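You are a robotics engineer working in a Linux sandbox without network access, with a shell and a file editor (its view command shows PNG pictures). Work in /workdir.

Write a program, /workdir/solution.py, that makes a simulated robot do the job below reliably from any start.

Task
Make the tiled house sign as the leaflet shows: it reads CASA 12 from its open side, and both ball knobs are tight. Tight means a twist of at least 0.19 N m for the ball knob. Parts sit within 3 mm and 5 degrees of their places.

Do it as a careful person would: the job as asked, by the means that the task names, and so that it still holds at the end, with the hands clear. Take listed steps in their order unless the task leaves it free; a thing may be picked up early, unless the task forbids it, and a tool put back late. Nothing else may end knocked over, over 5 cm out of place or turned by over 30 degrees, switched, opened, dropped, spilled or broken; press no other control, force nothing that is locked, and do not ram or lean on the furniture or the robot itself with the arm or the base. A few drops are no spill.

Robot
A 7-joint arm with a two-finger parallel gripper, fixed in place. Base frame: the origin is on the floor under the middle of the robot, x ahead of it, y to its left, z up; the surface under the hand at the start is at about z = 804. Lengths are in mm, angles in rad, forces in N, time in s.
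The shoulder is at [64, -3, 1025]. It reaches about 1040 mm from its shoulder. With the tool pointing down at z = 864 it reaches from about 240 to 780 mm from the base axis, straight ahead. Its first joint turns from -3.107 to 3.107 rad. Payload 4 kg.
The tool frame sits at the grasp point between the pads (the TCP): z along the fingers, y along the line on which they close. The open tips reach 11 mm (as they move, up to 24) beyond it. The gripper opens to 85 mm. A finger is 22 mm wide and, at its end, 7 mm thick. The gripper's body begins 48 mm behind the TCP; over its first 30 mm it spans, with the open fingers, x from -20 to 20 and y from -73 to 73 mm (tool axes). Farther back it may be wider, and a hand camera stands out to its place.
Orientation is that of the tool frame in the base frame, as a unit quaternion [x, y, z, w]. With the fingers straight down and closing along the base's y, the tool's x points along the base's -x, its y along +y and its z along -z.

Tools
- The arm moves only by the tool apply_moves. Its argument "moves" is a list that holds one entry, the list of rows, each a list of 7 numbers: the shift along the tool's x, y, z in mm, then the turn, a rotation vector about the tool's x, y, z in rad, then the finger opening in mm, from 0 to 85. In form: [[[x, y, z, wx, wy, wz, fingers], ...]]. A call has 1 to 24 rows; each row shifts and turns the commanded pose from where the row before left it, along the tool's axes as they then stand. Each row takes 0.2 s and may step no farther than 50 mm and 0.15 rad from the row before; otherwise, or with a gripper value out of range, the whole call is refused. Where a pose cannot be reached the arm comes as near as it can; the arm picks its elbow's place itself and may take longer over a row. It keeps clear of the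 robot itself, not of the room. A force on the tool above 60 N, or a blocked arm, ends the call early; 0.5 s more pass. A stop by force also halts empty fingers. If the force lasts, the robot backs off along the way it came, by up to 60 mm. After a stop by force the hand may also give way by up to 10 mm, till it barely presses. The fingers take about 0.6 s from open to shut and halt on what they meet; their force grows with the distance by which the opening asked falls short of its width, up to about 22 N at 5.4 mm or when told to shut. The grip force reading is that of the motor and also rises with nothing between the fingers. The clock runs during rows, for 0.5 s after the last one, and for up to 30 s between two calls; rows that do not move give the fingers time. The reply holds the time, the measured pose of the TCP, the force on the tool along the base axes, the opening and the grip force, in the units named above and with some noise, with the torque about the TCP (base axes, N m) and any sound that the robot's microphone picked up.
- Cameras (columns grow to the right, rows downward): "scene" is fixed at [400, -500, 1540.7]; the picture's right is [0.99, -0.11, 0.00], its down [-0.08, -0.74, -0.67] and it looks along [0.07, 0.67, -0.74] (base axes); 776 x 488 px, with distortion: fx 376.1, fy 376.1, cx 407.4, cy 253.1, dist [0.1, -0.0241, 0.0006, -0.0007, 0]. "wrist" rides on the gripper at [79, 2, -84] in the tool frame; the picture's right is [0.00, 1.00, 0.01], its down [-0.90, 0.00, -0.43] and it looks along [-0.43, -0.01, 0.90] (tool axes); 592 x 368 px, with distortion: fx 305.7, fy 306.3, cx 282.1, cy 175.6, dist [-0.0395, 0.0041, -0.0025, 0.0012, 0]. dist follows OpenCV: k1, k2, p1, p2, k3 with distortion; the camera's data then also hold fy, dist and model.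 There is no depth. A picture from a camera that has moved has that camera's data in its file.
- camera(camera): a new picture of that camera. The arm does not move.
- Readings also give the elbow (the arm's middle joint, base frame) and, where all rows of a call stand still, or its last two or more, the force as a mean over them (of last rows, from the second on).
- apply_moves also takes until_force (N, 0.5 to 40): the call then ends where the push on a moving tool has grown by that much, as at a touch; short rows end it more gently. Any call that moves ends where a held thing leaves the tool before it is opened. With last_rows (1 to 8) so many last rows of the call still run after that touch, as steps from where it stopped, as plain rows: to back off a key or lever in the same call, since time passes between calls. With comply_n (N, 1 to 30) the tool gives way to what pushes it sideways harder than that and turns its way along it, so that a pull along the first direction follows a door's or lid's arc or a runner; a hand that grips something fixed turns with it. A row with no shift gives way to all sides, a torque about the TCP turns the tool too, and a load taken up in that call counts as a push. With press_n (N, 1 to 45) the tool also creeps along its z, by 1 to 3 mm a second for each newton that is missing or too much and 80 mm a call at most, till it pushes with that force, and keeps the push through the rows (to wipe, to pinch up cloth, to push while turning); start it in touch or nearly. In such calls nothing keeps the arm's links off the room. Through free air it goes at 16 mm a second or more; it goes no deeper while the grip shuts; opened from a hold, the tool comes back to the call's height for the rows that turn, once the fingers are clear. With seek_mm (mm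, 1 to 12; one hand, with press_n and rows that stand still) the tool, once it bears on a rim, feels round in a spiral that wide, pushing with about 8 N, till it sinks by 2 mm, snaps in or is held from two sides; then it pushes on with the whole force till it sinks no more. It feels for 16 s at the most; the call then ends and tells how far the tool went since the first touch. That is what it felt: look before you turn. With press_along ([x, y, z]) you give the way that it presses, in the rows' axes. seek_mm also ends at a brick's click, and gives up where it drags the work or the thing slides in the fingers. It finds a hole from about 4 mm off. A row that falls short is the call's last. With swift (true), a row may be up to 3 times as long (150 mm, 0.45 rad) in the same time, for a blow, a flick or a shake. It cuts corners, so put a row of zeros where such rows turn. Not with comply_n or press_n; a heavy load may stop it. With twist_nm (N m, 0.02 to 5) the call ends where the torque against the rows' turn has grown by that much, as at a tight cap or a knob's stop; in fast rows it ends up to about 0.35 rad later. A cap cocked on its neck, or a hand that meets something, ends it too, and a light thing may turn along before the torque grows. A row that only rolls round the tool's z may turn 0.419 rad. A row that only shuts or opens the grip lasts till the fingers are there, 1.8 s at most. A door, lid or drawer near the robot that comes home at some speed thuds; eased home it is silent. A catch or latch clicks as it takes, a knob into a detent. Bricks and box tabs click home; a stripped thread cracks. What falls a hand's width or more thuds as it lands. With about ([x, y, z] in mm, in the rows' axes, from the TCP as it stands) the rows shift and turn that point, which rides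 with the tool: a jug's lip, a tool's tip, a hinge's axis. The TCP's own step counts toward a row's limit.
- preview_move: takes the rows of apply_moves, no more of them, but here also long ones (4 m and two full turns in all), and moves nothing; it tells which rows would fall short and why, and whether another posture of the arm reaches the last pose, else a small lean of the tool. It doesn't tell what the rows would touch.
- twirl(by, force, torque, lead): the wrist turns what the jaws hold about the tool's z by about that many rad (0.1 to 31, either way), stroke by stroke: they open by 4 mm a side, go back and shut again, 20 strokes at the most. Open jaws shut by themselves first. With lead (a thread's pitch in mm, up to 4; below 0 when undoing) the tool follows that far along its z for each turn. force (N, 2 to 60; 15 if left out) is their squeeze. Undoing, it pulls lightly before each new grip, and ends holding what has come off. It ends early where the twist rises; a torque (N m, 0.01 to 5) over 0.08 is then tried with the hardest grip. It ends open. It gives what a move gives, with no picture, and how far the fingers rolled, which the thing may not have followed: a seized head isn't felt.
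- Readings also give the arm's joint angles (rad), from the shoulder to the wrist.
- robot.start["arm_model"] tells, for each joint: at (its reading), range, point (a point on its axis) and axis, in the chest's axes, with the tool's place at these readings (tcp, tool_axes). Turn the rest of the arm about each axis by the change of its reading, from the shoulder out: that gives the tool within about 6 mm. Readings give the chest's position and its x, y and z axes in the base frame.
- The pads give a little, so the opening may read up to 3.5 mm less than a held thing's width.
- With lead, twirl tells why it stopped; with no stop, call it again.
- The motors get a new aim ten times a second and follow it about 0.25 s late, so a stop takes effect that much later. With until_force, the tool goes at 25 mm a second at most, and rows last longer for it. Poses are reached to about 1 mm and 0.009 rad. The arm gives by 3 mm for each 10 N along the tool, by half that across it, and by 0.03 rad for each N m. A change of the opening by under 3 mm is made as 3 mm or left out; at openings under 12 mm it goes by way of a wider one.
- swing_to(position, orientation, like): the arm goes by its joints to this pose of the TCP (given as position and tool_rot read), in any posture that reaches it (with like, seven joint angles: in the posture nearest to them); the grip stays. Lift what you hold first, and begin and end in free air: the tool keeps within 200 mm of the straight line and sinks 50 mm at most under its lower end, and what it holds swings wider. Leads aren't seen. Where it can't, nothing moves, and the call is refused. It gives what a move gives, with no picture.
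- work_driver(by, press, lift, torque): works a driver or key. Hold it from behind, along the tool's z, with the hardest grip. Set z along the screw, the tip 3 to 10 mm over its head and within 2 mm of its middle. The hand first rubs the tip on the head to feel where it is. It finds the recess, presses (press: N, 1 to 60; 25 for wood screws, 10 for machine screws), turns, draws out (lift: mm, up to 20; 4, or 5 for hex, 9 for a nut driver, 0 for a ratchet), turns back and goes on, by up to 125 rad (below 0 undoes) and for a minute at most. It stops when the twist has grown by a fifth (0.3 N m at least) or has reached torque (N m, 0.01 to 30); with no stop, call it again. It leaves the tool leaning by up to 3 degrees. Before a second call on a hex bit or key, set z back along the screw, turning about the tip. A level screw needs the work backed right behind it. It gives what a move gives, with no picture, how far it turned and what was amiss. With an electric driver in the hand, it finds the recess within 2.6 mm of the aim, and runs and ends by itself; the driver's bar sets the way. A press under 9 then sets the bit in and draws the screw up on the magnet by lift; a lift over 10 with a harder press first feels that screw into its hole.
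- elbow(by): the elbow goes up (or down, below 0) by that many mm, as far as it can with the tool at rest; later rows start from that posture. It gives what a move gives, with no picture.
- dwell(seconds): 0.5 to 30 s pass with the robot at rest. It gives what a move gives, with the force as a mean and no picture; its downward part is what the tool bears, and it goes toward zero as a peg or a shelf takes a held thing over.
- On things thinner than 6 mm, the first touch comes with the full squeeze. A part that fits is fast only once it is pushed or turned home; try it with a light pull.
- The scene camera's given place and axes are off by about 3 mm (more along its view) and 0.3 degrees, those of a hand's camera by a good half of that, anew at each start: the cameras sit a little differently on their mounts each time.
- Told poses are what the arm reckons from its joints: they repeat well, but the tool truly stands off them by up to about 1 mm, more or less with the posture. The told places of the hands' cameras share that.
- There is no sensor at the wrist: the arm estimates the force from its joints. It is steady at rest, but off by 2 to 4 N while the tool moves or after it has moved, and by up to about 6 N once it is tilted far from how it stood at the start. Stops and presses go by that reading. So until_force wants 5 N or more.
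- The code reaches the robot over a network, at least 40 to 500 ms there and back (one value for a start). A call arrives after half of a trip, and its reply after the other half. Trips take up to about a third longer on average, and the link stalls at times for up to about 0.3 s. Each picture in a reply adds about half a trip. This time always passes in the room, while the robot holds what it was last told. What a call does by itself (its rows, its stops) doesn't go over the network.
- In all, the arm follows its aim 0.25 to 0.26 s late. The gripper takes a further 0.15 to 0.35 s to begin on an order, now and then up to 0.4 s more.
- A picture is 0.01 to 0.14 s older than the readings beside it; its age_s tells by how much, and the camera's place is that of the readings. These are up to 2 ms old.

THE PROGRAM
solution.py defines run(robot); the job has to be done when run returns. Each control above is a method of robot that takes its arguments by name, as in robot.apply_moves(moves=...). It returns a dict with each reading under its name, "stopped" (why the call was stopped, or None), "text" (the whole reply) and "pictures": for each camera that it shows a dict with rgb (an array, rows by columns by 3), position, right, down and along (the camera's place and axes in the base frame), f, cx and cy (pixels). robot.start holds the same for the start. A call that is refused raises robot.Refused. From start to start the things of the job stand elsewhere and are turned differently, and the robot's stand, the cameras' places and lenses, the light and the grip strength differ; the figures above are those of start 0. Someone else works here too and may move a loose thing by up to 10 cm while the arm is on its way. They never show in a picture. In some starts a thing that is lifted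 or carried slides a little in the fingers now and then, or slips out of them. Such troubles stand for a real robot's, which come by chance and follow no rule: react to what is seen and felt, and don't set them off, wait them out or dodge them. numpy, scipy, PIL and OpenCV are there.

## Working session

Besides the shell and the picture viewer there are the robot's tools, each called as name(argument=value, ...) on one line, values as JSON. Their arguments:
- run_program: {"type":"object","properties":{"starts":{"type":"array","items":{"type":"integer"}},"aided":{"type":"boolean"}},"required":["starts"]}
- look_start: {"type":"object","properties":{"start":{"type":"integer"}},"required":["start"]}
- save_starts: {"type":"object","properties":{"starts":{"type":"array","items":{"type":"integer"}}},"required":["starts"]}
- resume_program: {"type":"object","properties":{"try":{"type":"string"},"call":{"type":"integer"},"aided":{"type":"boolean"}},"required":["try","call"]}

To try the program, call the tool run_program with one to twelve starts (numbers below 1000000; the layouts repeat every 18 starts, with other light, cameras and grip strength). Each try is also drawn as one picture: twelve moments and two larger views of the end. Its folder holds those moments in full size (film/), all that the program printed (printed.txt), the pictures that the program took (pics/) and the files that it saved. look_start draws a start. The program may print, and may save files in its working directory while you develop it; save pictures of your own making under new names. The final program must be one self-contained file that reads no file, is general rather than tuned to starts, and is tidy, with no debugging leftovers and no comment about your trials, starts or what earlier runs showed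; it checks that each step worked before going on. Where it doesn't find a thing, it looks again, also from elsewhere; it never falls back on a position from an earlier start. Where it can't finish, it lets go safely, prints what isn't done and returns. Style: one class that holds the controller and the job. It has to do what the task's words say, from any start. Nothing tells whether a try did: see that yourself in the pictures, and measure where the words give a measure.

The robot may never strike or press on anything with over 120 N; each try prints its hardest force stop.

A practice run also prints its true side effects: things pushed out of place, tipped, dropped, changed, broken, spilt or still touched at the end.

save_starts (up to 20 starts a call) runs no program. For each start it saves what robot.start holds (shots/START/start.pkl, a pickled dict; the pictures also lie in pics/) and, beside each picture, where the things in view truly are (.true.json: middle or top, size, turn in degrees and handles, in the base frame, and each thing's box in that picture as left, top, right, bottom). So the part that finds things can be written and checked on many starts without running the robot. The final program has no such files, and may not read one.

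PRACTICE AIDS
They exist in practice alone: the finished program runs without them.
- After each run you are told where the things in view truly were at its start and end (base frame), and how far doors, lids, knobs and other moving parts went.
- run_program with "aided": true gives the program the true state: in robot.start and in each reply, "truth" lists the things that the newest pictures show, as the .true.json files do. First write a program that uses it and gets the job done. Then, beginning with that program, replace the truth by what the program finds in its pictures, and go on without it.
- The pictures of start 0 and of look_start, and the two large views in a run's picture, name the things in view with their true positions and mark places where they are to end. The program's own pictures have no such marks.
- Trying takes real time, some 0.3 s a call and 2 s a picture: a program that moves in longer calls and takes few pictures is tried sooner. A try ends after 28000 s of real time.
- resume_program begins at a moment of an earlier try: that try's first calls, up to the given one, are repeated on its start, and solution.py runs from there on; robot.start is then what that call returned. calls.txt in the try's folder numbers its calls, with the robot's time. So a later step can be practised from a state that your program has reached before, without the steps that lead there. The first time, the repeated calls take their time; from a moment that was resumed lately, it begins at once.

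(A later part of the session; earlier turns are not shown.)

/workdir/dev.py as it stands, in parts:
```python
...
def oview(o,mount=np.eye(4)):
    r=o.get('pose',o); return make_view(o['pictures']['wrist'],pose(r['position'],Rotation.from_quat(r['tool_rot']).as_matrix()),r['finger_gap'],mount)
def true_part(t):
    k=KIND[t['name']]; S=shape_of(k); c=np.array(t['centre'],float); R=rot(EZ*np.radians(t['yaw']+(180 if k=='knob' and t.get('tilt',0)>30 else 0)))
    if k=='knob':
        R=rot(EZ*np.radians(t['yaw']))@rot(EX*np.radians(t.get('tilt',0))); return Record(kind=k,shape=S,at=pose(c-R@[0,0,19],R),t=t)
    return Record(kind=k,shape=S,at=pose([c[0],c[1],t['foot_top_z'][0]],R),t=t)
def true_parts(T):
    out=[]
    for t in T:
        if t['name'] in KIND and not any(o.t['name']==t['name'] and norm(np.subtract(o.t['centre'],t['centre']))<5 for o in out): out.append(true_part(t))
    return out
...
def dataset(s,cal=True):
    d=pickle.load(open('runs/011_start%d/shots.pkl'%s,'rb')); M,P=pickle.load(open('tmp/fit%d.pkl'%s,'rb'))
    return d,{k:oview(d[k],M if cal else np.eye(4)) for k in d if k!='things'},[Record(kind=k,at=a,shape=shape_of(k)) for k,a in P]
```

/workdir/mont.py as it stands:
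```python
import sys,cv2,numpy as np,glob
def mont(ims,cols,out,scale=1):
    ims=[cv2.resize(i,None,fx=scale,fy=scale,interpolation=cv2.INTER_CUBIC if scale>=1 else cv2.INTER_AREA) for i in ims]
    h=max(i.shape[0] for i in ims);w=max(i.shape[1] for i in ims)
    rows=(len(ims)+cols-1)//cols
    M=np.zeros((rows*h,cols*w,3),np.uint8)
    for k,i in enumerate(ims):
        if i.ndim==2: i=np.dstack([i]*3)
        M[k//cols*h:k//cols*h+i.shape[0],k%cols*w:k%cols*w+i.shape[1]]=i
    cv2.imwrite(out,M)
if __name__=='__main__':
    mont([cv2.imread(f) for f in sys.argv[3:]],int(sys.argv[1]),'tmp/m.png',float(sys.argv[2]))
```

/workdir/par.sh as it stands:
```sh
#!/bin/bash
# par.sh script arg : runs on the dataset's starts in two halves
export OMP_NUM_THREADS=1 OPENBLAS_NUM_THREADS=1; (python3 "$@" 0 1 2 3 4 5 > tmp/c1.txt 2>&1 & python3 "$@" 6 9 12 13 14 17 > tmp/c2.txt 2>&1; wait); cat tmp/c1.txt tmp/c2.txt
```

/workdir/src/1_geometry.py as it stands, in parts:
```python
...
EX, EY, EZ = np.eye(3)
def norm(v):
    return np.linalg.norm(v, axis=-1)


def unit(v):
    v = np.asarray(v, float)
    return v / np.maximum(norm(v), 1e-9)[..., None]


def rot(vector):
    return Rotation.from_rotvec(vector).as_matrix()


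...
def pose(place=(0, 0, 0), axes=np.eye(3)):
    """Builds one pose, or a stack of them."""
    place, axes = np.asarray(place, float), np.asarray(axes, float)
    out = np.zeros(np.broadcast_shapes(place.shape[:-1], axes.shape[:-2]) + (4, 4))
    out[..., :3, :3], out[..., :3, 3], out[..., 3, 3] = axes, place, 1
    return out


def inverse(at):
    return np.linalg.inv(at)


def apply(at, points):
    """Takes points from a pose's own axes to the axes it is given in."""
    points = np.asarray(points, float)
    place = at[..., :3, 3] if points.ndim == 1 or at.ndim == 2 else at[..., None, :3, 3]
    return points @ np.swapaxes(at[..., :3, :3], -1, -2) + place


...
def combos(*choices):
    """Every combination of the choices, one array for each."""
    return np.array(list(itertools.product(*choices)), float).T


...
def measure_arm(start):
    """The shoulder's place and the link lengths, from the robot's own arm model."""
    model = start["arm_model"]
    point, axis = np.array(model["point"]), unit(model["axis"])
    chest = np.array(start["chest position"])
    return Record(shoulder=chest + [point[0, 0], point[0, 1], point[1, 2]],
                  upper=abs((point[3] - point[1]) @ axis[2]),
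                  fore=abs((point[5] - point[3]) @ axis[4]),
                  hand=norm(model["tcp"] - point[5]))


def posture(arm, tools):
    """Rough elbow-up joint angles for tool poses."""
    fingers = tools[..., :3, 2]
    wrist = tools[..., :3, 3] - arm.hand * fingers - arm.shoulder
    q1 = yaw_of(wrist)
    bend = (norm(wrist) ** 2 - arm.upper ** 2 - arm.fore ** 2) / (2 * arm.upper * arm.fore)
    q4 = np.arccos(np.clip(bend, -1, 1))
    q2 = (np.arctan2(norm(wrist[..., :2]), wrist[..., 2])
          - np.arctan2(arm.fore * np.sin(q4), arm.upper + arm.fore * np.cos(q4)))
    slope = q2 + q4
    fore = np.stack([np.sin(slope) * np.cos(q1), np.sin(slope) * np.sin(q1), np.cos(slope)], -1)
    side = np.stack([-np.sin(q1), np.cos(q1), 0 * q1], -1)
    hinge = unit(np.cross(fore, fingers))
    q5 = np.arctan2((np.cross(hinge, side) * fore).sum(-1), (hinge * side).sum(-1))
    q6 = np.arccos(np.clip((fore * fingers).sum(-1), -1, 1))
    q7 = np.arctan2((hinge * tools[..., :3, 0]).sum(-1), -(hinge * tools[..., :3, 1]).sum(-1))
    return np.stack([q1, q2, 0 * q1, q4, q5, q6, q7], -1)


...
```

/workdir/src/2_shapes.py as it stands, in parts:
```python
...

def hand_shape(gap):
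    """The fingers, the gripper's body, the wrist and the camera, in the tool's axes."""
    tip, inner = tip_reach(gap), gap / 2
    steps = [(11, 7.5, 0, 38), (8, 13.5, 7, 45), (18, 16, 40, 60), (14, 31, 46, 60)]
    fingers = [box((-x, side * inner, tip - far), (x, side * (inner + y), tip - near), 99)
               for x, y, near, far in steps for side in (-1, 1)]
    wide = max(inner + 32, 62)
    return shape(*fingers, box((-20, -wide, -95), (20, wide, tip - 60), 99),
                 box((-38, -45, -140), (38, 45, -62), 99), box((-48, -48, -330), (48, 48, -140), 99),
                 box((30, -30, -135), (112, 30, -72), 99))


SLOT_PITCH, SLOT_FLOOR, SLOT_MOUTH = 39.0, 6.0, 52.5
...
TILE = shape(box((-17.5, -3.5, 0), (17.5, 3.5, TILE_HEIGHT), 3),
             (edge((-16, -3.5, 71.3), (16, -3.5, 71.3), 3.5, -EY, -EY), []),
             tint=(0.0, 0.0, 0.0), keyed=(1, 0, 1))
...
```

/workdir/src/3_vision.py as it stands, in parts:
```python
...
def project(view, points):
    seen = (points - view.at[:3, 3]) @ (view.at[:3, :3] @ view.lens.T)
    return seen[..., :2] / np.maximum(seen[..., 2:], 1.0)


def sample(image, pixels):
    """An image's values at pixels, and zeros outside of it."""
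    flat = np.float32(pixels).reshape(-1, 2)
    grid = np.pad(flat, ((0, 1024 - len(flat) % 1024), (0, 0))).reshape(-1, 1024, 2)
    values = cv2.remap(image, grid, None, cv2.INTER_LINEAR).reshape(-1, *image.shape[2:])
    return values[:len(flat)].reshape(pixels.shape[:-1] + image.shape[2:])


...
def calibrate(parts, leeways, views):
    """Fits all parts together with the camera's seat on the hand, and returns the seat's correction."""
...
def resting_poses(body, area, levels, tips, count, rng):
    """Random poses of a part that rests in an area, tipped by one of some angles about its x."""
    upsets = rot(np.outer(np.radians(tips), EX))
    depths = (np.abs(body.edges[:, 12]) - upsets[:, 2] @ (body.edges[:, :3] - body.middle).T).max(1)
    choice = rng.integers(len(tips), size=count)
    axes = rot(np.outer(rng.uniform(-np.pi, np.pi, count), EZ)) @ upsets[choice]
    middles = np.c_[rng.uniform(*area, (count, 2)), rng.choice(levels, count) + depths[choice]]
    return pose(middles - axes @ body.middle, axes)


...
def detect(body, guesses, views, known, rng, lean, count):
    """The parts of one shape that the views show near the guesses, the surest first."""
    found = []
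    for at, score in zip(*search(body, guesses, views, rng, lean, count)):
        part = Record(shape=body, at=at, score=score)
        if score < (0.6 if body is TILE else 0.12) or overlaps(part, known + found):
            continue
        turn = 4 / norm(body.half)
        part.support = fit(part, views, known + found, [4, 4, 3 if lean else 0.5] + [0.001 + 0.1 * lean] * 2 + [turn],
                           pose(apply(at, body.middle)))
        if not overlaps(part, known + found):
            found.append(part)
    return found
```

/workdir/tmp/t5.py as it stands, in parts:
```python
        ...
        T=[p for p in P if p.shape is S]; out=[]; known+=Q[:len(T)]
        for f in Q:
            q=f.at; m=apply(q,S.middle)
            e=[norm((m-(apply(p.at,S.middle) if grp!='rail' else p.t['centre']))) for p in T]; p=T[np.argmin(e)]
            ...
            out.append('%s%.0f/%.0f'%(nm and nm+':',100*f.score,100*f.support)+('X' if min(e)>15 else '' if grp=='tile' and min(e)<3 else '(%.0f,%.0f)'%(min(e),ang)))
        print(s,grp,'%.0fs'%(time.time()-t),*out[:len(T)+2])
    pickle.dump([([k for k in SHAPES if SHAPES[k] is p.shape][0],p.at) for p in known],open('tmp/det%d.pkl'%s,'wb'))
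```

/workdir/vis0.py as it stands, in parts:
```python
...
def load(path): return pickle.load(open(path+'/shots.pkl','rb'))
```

```bash
cd /workdir && python3 - <<'E'
p='src/3_vision.py'; s=open(p).read()
s=s.replace("""    depths = (np.abs(body.edges[:, 12]) - upsets[:, 2] @ (body.edges[:, :3] - body.middle).T).max(1)
""","""    depths = upsets[:, 2] @ body.middle - lowest(body, pose(axes=upsets))
""")
s=s.replace("pose(apply(at, body.middle)))\n","pose(apply(at, body.middle)), (3, 3) if body is TILE else (6, 4, 3))\n")
s+='''def ribbing(at, views):
    """How plainly the side of the frame that a pose calls the open one shows its dividers."""
    along = SLOT_PITCH * (np.arange(8 * 26) / 26 - 4)
    points = apply(at, combos(along, [-6.5], np.arange(24, 46, 3)).T)
    amounts = [0.0]
    for view in views:
        rays = unit(points - view.at[:3, 3]) @ at[:3, :3]
        pixels = project(view, points)
        usable = (sample(view.free, pixels) > 0.99) & (rays[:, 1] > 0.25)
        slots = sample(view.soft, pixels).reshape(8, 26, -1).mean(2)[usable.reshape(8, -1).all(1)]
        if len(slots) > 1:
            slopes = slots[:, 2:] - slots[:, :-2]
            amounts.append(np.sqrt(max(np.median((slopes[1:] * slopes[:-1]).mean(1)), 0)))
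    return max(amounts)


'''
open(p,'w').write(s)
p='src/2_shapes.py'; s=open(p).read()
s=s.replace('''def hand_shape(gap):''','''def lowest(body, at):
    """The height of a shape's lowest point."""
    up = at[..., 2, :3]
    bulge = np.abs(body.edges[:, 12]) * np.sqrt(np.maximum(1 - (up @ body.edges[:, 3:6].T) ** 2, 0))
    return at[..., 2, 3] + (up @ body.edges[:, :3].T - bulge).min(-1)


def hand_shape(gap):''')
open(p,'w').write(s)
p='tmp/t5.py'; s=open(p).read()
s=s.replace("        for f in Q:\n","""        if grp=='frame':
            f=Q[0]; A=[v for k,v in VV.items() if not k.startswith('hover')]; fl=f.at@pose(axes=rot(EZ*np.pi)); r=[ribbing(f.at,A),ribbing(fl,A)]
            if r[1]>r[0]: f.at=fl
            out.append('rib %.3f %.3f'%tuple(sorted(r))); M=calibrate([f],[[3,3,3,.001,.001,.02]],A); D=inverse(pickle.load(open('tmp/fit%d.pkl'%s,'rb'))[0])@M; out.append(str(apply(D,[0,0,200])-[0,0,200])); z=f.at[2,3]
        for f in Q:
""").replace("len(T)+2]","len(T)+2]")
open(p,'w').write(s)
E
./par.sh tmp/t5.py frame,rail,pillar,knob,tile | sort -s -k2,2
```

```text
0 frame 5s rib 0.000 0.230 [ 0.24  0.13 -0.04] 33/80(0,0)
1 frame 5s rib 0.000 0.141 [ 0.12 -0.4   0.61] 44/81(1,0)
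2 frame 5s rib 0.000 0.003 [-0.07 -0.18  0.72] 38/65(1,180)
3 frame 5s rib 0.002 0.174 [ 0.1  -0.18 -0.01] 39/79(0,0)
4 frame 5s rib 0.000 0.145 [ 0.12 -0.07  0.02] 38/80(0,0)
5 frame 5s rib 0.000 0.167 [ 0.06 -0.09 -0.06] 38/63(0,0)
6 frame 5s rib 0.000 0.173 [-0.28 -0.04 -0.13] 41/73(0,0)
9 frame 5s rib 0.000 0.146 [-0.07 -0.14 -0.31] 34/75(0,0)
12 frame 4s rib 0.002 0.148 [ 0.01  0.05 -0.34] 36/71(0,0)
13 frame 5s rib 0.000 0.129 [-0.1  -0.07 -0.12] 34/80(0,0)
14 frame 5s rib 0.000 0.148 [ 0.06  0.28 -0.06] 34/75(0,0)
17 frame 5s rib 0.000 0.133 [-0.16  0.23 -0.32] 39/78(0,0)
0 knob 5s 75/80(0,89) 60/69(0,88)
1 knob 6s 68/78(1,89) 62/79(0,85)
2 knob 5s 73/82(1,78) 69/80(3,95)
3 knob 6s 56/76(0,96) 55/72(0,84)
4 knob 6s 69/83(0,88) 55/67(9,2)
5 knob 5s 66/82(0,86) 56/67(3,75)
6 knob 5s 76/83(5,76) 65/77(0,87)
9 knob 5s 57/68(0,92) 50/57(9,7)
12 knob 5s 66/67(9,8) 56/64(8,17)
13 knob 6s 64/79(0,89) 50/62(0,85)
14 knob 6s 46/73(0,83) 41/69(1,86)
17 knob 5s 68/76(0,91) 52/49(3,91)
0 pillar 4s 38/68(0,0) 35/68(0,0) 19/23X 18/28X
1 pillar 3s 40/80(0,0) 35/77(0,0) 16/33X 15/23X
2 pillar 4s 47/66(0,0) 44/72(1,0) 18/24X 18/27X
3 pillar 4s 39/73(1,0) 28/63(0,0) 13/27X
4 pillar 4s 30/74(0,0) 29/53(4,0) 15/26X 15/24X
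5 pillar 3s 43/69(1,0) 42/65(1,0) 16/26X 15/22X
6 pillar 3s 48/75(0,0) 38/74(0,0) 19/40X 19/40X
9 pillar 3s 34/62(1,0) 33/63(1,0) 16/21X 14/21X
12 pillar 3s 47/62(2,0) 44/71(1,0) 18/21X 17/31X
13 pillar 3s 38/54(2,0) 35/64(0,0) 15/25X 14/21X
14 pillar 4s 40/73(1,0) 35/71(1,0) 14/22X 13/18X
17 pillar 4s 53/70(1,0) 47/70(0,0) 18/25X 14/26X
0 rail 17s 51/78(2,3)
1 rail 17s 46/80(2,4)
2 rail 18s 49/77(2,0)
3 rail 18s 50/70(1,0)
4 rail 18s 45/76(1,4) 30/57X
5 rail 18s 55/86(1,0)
6 rail 18s 40/79(1,12)
9 rail 17s 39/74(1,3)
12 rail 17s 49/72(1,1)
13 rail 19s 54/74(0,90)
14 rail 18s 50/80(1,1)
17 rail 17s 49/81(1,0)
0 tile 13s 1:115/72 f:115/71 A:114/69 l:112/76 A:108/68 l:108/73 C:103/68 2:82/62 f:72/21X 1:64/17X f:66/24X
1 tile 15s f:115/68 C:110/53 A:111/62 S:109/57 A:111/66 l:111/69 1:107/79 l:86/70 2:81/56 1:64/23X 1:66/29X
2 tile 13s C:111/72 A:111/61 l:112/72 1:111/67 f:109/70 A:105/67 2:101/56 l:99/71 S:81/57 f:73/31X 1:71/30X
3 tile 17s f:114/68 A:109/70 C:106/69 1:106/71 2:107/67 S:107/62 A:102/73 l:93/76 l:83/74 1:72/25X 1:66/23X
4 tile 13s 2:116/65 A:113/70 l:111/64 l:111/66 S:111/74 C:111/60 A:106/72 f:108/68 1:101/74 f:70/30X 1:63/12X
5 tile 15s A:113/74 C:107/73 l:109/63 A:106/75 1:107/71 2:104/59 S:102/74 f:96/69 l:88/77 f:65/27X f:68/37X
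6 tile 13s 2:115/71 S:113/58 A:114/64 l:112/73 1:107/75 C:103/58 A:105/72 f:60/34X l:72/60 f:72/19X 1:69/26X
9 tile 14s f:110/58 1:104/44 S:108/58 l:104/60 l:104/58 2:101/51 A:98/61 A:92/63 C:90/67 f:59/20X f:68/16X
12 tile 14s f:113/59 C:110/70 l:110/62 l:109/68 A:108/50 2:108/52 A:106/67 S:94/65 1:89/57 1:68/21X 1:73/28X
13 tile 15s 2:106/58 1:107/62 A:101/68 l:100/49 C:97/58 S:98/64 l:98/66 A:84/58 f:78/57 1:66/8X f:72/21X
14 tile 16s f:114/71 S:112/64 1:111/68 2:111/68 A:105/63 C:100/67 l:103/67 A:102/64 l:100/56 1:78/25X 1:78/15X
17 tile 14s f:117/57 A:113/66 1:110/58 S:108/62 A:107/63 l:107/69 2:103/74 l:101/78 C:83/70 1:70/17X f:70/25X
```

```bash
cd /workdir
for s in 0 13; do grep -E "^([a-z0-9_-]+ [0-9]+ )?[0-9.]+ \[" runs/011_start$s/log.txt | sed -E 's/ +/ /g' | awk -F'[][]' '{split($4,a," "); split($6,b,","); print $2, "| nom",a[1],a[2], "| q",b[1],b[2],b[3],b[5],b[7],"|",$7}'; done; grep -c swing runs/011_start*/log.txt | tr '\n' ' '
cat > tmp/t7.py <<'E'
exec(open('/workdir/dev.py').read())
import json
for s in range(18):
    T=sum([json.load(open(f)) if isinstance(json.load(open(f)),list) else json.load(open(f))['things'] for f in glob.glob('shots/%d/pics/*true.json'%s)],[])
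    st=pickle.load(open('shots/%d/start.pkl'%s,'rb')); arm=measure_arm(st)
    f=[true_part(t) for t in T if t['name']=='sign frame'][0]; B=f.at if f.at[0,1]>0 else f.at@pose(axes=rot(EZ*np.pi))
    r=[t for t in T if t['name']=='rail rest'][0]; ra=[t for t in T if t['name']=='top rail'][0]
    print(s,[round(norm((apply(f.at,[x,0,0])-arm.shoulder)[:2])) for x in(-196,196)],'rest',apply(inverse(B),r['centre']).round(),r['size'],round((r['yaw']-f.t['yaw']+90)%180-90),'rail',apply(inverse(B),ra['centre']).round(),ra['centre'][0])
E
python3 tmp/t7.py
```

```text
 453. 473. 1101. | nom 1.06 0.56 | q 1.372  0.602  0.646  -0.021  -0.867 |  11
 513. 273. 1101. | nom 0.7 0.27 | q 1.211  0.298  0.705  0.042  -0.572 |  5
 453. 73. 1101. | nom 0.27 -0.08 | q 1.171  -0.152  0.778  0.319  -0.506 |  3
 513. -127. 1101. | nom -0.38 0.09 | q 1.573  -0.278  1.698  0.234  0.099 |  13
 453. -327. 1101. | nom -0.9 0.26 | q 1.365  -0.555  1.742  0.361  0.435 |  45
 645. -234. 1004. | nom -0.25 1. | q 2.712  -1.045  2.374  0.911  -0.059 |  13
 680. -122. 1004. | nom -0.07 0.98 | q 2.885  -1.033  2.368  0.915  0.0 |  15
 441. -154. 1031. | nom -0.4 -0.03 | q 2.114  0.054  2.627  -0.161  -2.318 |  1
 457. -288. 1029. | nom -0.92 0.41 | q 1.792  -0.449  2.564  -0.246  -2.178 |  5
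 593. -281. 935. | nom -0.49 0.79 | q 2.316  -0.876  2.424  0.538  -1.187 |  23
 569. -159. 935. | nom -0.3 0.61 | q 2.396  -0.71  2.403  0.494  -1.429 |  22
 443. -210. 935. | nom -0.5 0.41 | q 1.838  -0.761  1.831  0.775  0.262 |  76
 432. -171. 945. | nom -0.43 0.35 | q 2.042  -0.459  2.264  0.401  -1.185 |  17
 432. -170. 960. | nom -0.43 0.33 | q 2.023  -0.438  2.243  0.384  -1.168 |  15
567. 11. 971. | nom 0.02 0.54 | q 2.695  -0.627  2.4  0.426  -1.895 |  19
542. 524. 984. | nom 0.71 1.05 | q 0.712  1.045  0.014  -0.283  0.068 |  -1
595. 436. 993. | nom 0.45 1.12 | q 0.433  1.127  -0.126  -0.436  0.258 |  1
 368. 437. 1029. | nom 1.08 0.28 | q 0.775  0.312  -0.4  0.49  1.784 |  3
 352. 571. 1031. | nom 1.32 0.89 | q 1.23  0.908  -0.304  0.702  1.991 |  4
443. 562. 935. | nom 0.97 1.06 | q 0.913  1.079  -0.295  0.258  0.935 |  4
519. 510. 935. | nom 0.84 1.08 | q 0.785  1.091  -0.264  0.23  0.833 |  4
333. 508. 935. | nom 1.08 0.72 | q 1.129  0.717  0.105  -0.075  -1.292 |  0
402. 425. 945. | nom 0.89 0.64 | q 0.796  0.646  -0.175  0.112  -0.084 |  2
402. 425. 960. | nom 0.89 0.63 | q 0.796  0.635  -0.175  0.11  -0.08 |  2
526. 310. 971. | nom 0.59 0.65 | q 0.391  0.688  -0.387  0.248  1.072 |  7
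 457. 465. 1104. | nom 1.05 0.55 | q 1.34  0.585  0.604  0.007  -0.867 |  9
 517. 265. 1104. | nom 0.68 0.26 | q 1.161  0.288  0.663  0.051  -0.564 |  5
 457. 65. 1104. | nom 0.25 -0.08 | q 1.051  -0.136  0.709  0.274  -0.44 |  2
 517. -135. 1104. | nom -0.4 0.11 | q 0.653  0.199  1.278  -0.487  0.744 |  7
 457. -335. 1104. | nom -0.9 0.29 | q -0.168  0.415  1.122  -0.796  1.335 |  22
 669. -317. 1001. | nom -0.36 1.06 | q -0.216  1.103  1.134  -0.754  0.339 |  23
 688. -205. 1010. | nom -0.08 1.01 | q 0.14  1.117  1.25  -0.546  0.197 |  43
 440. -252. 1031. | nom -0.77 0.17 | q 0.271  0.721  1.792  -1.093  -1.497 |  102
 450. -350. 1031. | nom -0.96 0.48 | q -0.283  0.778  1.377  -1.105  -1.073 |  78
 611. -272. 939. | nom -0.46 0.82 | q -0.045  1.007  1.176  -0.895  -0.161 |  67
 530. -220. 939. | nom -0.43 0.58 | q 0.199  0.853  1.267  -0.813  0.01 |  80
 442. -271. 940. | nom -0.62 0.48 | q -0.11  0.56  0.805  -0.435  1.948 |  20
 555. -327. 949. | nom -0.58 0.76 | q -0.248  0.833  0.775  -0.543  1.716 |  26
 555. -327. 963. | nom -0.58 0.75 | q -0.257  0.82  0.771  -0.536  1.707 |  24
560. -81. 976. | nom -0.16 0.52 | q 0.52  0.857  1.415  -0.843  -0.735 |  94
538. 465. 998. | nom 0.65 1.06 | q 0.754  1.066  0.723  -0.904  0.185 |  8
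607. 350. 998. | nom 0.45 1.03 | q 0.574  1.054  0.766  -0.915  0.4 |  12
 337. 335. 1032. | nom 0.86 -0.02 | q 1.372  -0.04  0.499  -0.003  2.093 |  1
 313. 467. 1031. | nom 1.29 0.45 | q 1.552  0.464  0.417  0.199  1.881 |  4
424. 457. 939. | nom 0.9 0.74 | q 1.182  0.778  0.599  -0.414  1.045 |  15
492. 400. 939. | nom 0.74 0.75 | q 1.012  0.787  0.583  -0.415  1.143 |  14
375. 416. 940. | nom 0.92 0.59 | q 1.356  0.672  0.777  -0.48  0.469 |  24
375. 468. 949. | nom 0.98 0.68 | q 1.363  0.763  0.782  -0.511  0.246 |  26
375. 469. 964. | nom 0.98 0.67 | q 1.37  0.75  0.805  -0.517  0.248 |  26
494. 229. 971. | nom 0.55 0.32 | q 1.148  0.393  0.826  -0.312  1.073 |  12
runs/011_start0/log.txt:1 runs/011_start1/log.txt:0 runs/011_start12/log.txt:0 runs/011_start13/log.txt:0 runs/011_start14/log.txt:0 runs/011_start17/log.txt:0 runs/011_start2/log.txt:0 runs/011_start3/log.txt:0 runs/011_start4/log.txt:0 runs/011_start5/log.txt:0 runs/011_start6/log.txt:0 runs/011_start9/log.txt:1 Traceback (most recent call last):
  File "/workdir/tmp/t7.py", line 7, in <module>
    r=[t for t in T if t['name']=='rail rest'][0]; ra=[t for t in T if t['name']=='top rail'][0]
      ~~~~~~~~~~~~~~~~~~~~~~~~~~~~~~~~~~~~~~~~^^^
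IndexError: list index out of range
```

```bash
cd /workdir && cat > tmp/t7.py <<'E'
exec(open('/workdir/dev.py').read())
import json
def fk(st,q):
    m=st['arm_model']; T=np.eye(4)
    for p,a,q0,qi in zip(m['point'],m['axis'],m['at'],q):
        R=rot(unit(a)*(qi-q0)); T=T@pose(np.array(p)-R@p,R)
    return apply(T,m['tcp'])+st['chest position'],T[:3,:3]
st=pickle.load(open('runs/011_start13/shots.pkl','rb')); arm=measure_arm(st['start'])
for k in ['over0','over1','over3','rack1_0','rack1_2','hover1_0','hover1_2','rack-1_1','hover-1_0']:
    o=st[k]['pose']; q=np.array(o['joint angles']); n=posture(arm,pose(o['position'],Rotation.from_quat(o['tool_rot']).as_matrix()))
    a,b,c=[fk(st['start'],x)[0] for x in (q,n,(q+n)/2)]; print(k,q[2],c-(a+b)/2)
L={}
for s in range(58):
    for f in glob.glob('shots/%d/pics/*true.json'%s):
        j=json.load(open(f)); j=j if isinstance(j,list) else j['things']; z=[t for t in j if t['name']=='sign frame']
        if 'scene' in f: z0=z[0]['foot_top_z'][0]
    for f in glob.glob('shots/%d/pics/*true.json'%s):
        j=json.load(open(f)); j=j if isinstance(j,list) else j['things']
        for t in j:
            t['centre'][2]+=800-z0; t['foot_top_z']=[v+800-z0 for v in t['foot_top_z']]
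            if not any(o['name']==t['name'] and norm(np.subtract(o['centre'],t['centre']))<8 for o in L.setdefault(s%18,[])): L[s%18].append(t)
pickle.dump(L,open('tmp/layouts.pkl','wb'))
for s,T in L.items():
    f=[true_part(t) for t in T if t['name']=='sign frame'][0]; B=f.at if f.at[0,1]>0 else f.at@pose(axes=rot(EZ*np.pi))
    r=[t for t in T if t['name']=='rail rest']; ra=[t for t in T if t['name']=='top rail'][0]
    print(s,len(true_parts(T)),[round(norm((apply(f.at,[x,0,0])-arm.shoulder)[:2])) for x in(-196,196)],'rail',apply(inverse(B),ra['centre']).round(),ra['centre'][0],*(('rest',apply(inverse(B),r[0]['centre']).round(),r[0]['size'],round((r[0]['yaw']-f.t['yaw']+90)%180-90)) if r else ()))
E
python3 tmp/t7.py
```

```text
over0 0.604 [-0.69 -2.02 -8.37]
over1 0.663 [-0.27 -0.84 -6.7 ]
over3 1.279 [ -0.81  -3.91 -16.72]
rack1_0 1.134 [ -8.46   0.88 -14.12]
rack1_2 1.791 [-41.3   -0.18 -73.63]
hover1_0 1.176 [-25.57  -1.03 -31.73]
hover1_2 0.806 [ -8.5    3.03 -12.85]
rack-1_1 0.766 [-2.91 -2.06 -6.54]
hover-1_0 0.599 [-2.41 -5.28 -8.63]
0 15 [627, 561] rail [  21. -184.   35.] 416.0 rest [  15. -168.    9.] [260.0, 50.0, 18.0] -12
1 15 [668, 599] rail [  69. -135.   34.] 520.0 rest [  43. -155.    9.] [260.0, 50.0, 18.0] -4
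2 15 [590, 667] rail [   4. -191.   39.] 463.0 rest [  -2. -201.    9.] [260.0, 50.0, 18.0] 8
3 15 [557, 501] rail [   5. -161.   39.] 374.0 rest [  -9. -154.    9.] [260.0, 50.0, 18.0] -3
4 15 [627, 562] rail [  12. -142.   34.] 460.0 rest [ -12. -162.    9.] [260.0, 50.0, 18.0] 5
5 15 [624, 631] rail [ -24. -196.   21.] 460.0 rest [ -78. -114.    9.] [260.0, 50.0, 18.0] 2
6 15 [680, 666] rail [ -19. -115.   38.] 585.0 rest [  13. -161.    9.] [260.0, 50.0, 18.0] -18
7 15 [589, 602] rail [  -0. -199.   39.] 423.0 rest [  16. -190.    9.] [260.0, 50.0, 18.0] 4
8 15 [581, 557] rail [ -10. -150.   33.] 445.0 rest [  -7. -173.    9.] [260.0, 50.0, 18.0] 16
9 15 [610, 574] rail [  -1. -140.   35.] 466.0 rest [  19. -125.    9.] [260.0, 50.0, 18.0] 24
10 15 [545, 483] rail [  26. -153.   39.] 371.0 rest [  11. -149.    9.] [260.0, 50.0, 18.0] -8
11 15 [554, 512] rail [  18. -142.   39.] 413.0 rest [  -1. -152.    9.] [260.0, 50.0, 18.0] 24
12 15 [485, 528] rail [   1. -134.   39.] 383.0 rest [   1. -134.    9.] [260.0, 50.0, 18.0] 0
13 15 [561, 569] rail [ -11. -211.   10.] 374.0
14 15 [493, 536] rail [   5. -162.   39.] 370.0 rest [  10. -147.    9.] [260.0, 50.0, 18.0] 2
15 15 [552, 503] rail [  19. -137.   39.] 407.0 rest [  12. -120.    9.] [260.0, 50.0, 18.0] -5
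16 15 [630, 637] rail [ -11. -166.   39.] 496.0 rest [ -16. -154.    9.] [260.0, 50.0, 18.0] -1
17 15 [622, 542] rail [ -16. -169.   29.] 441.0
```

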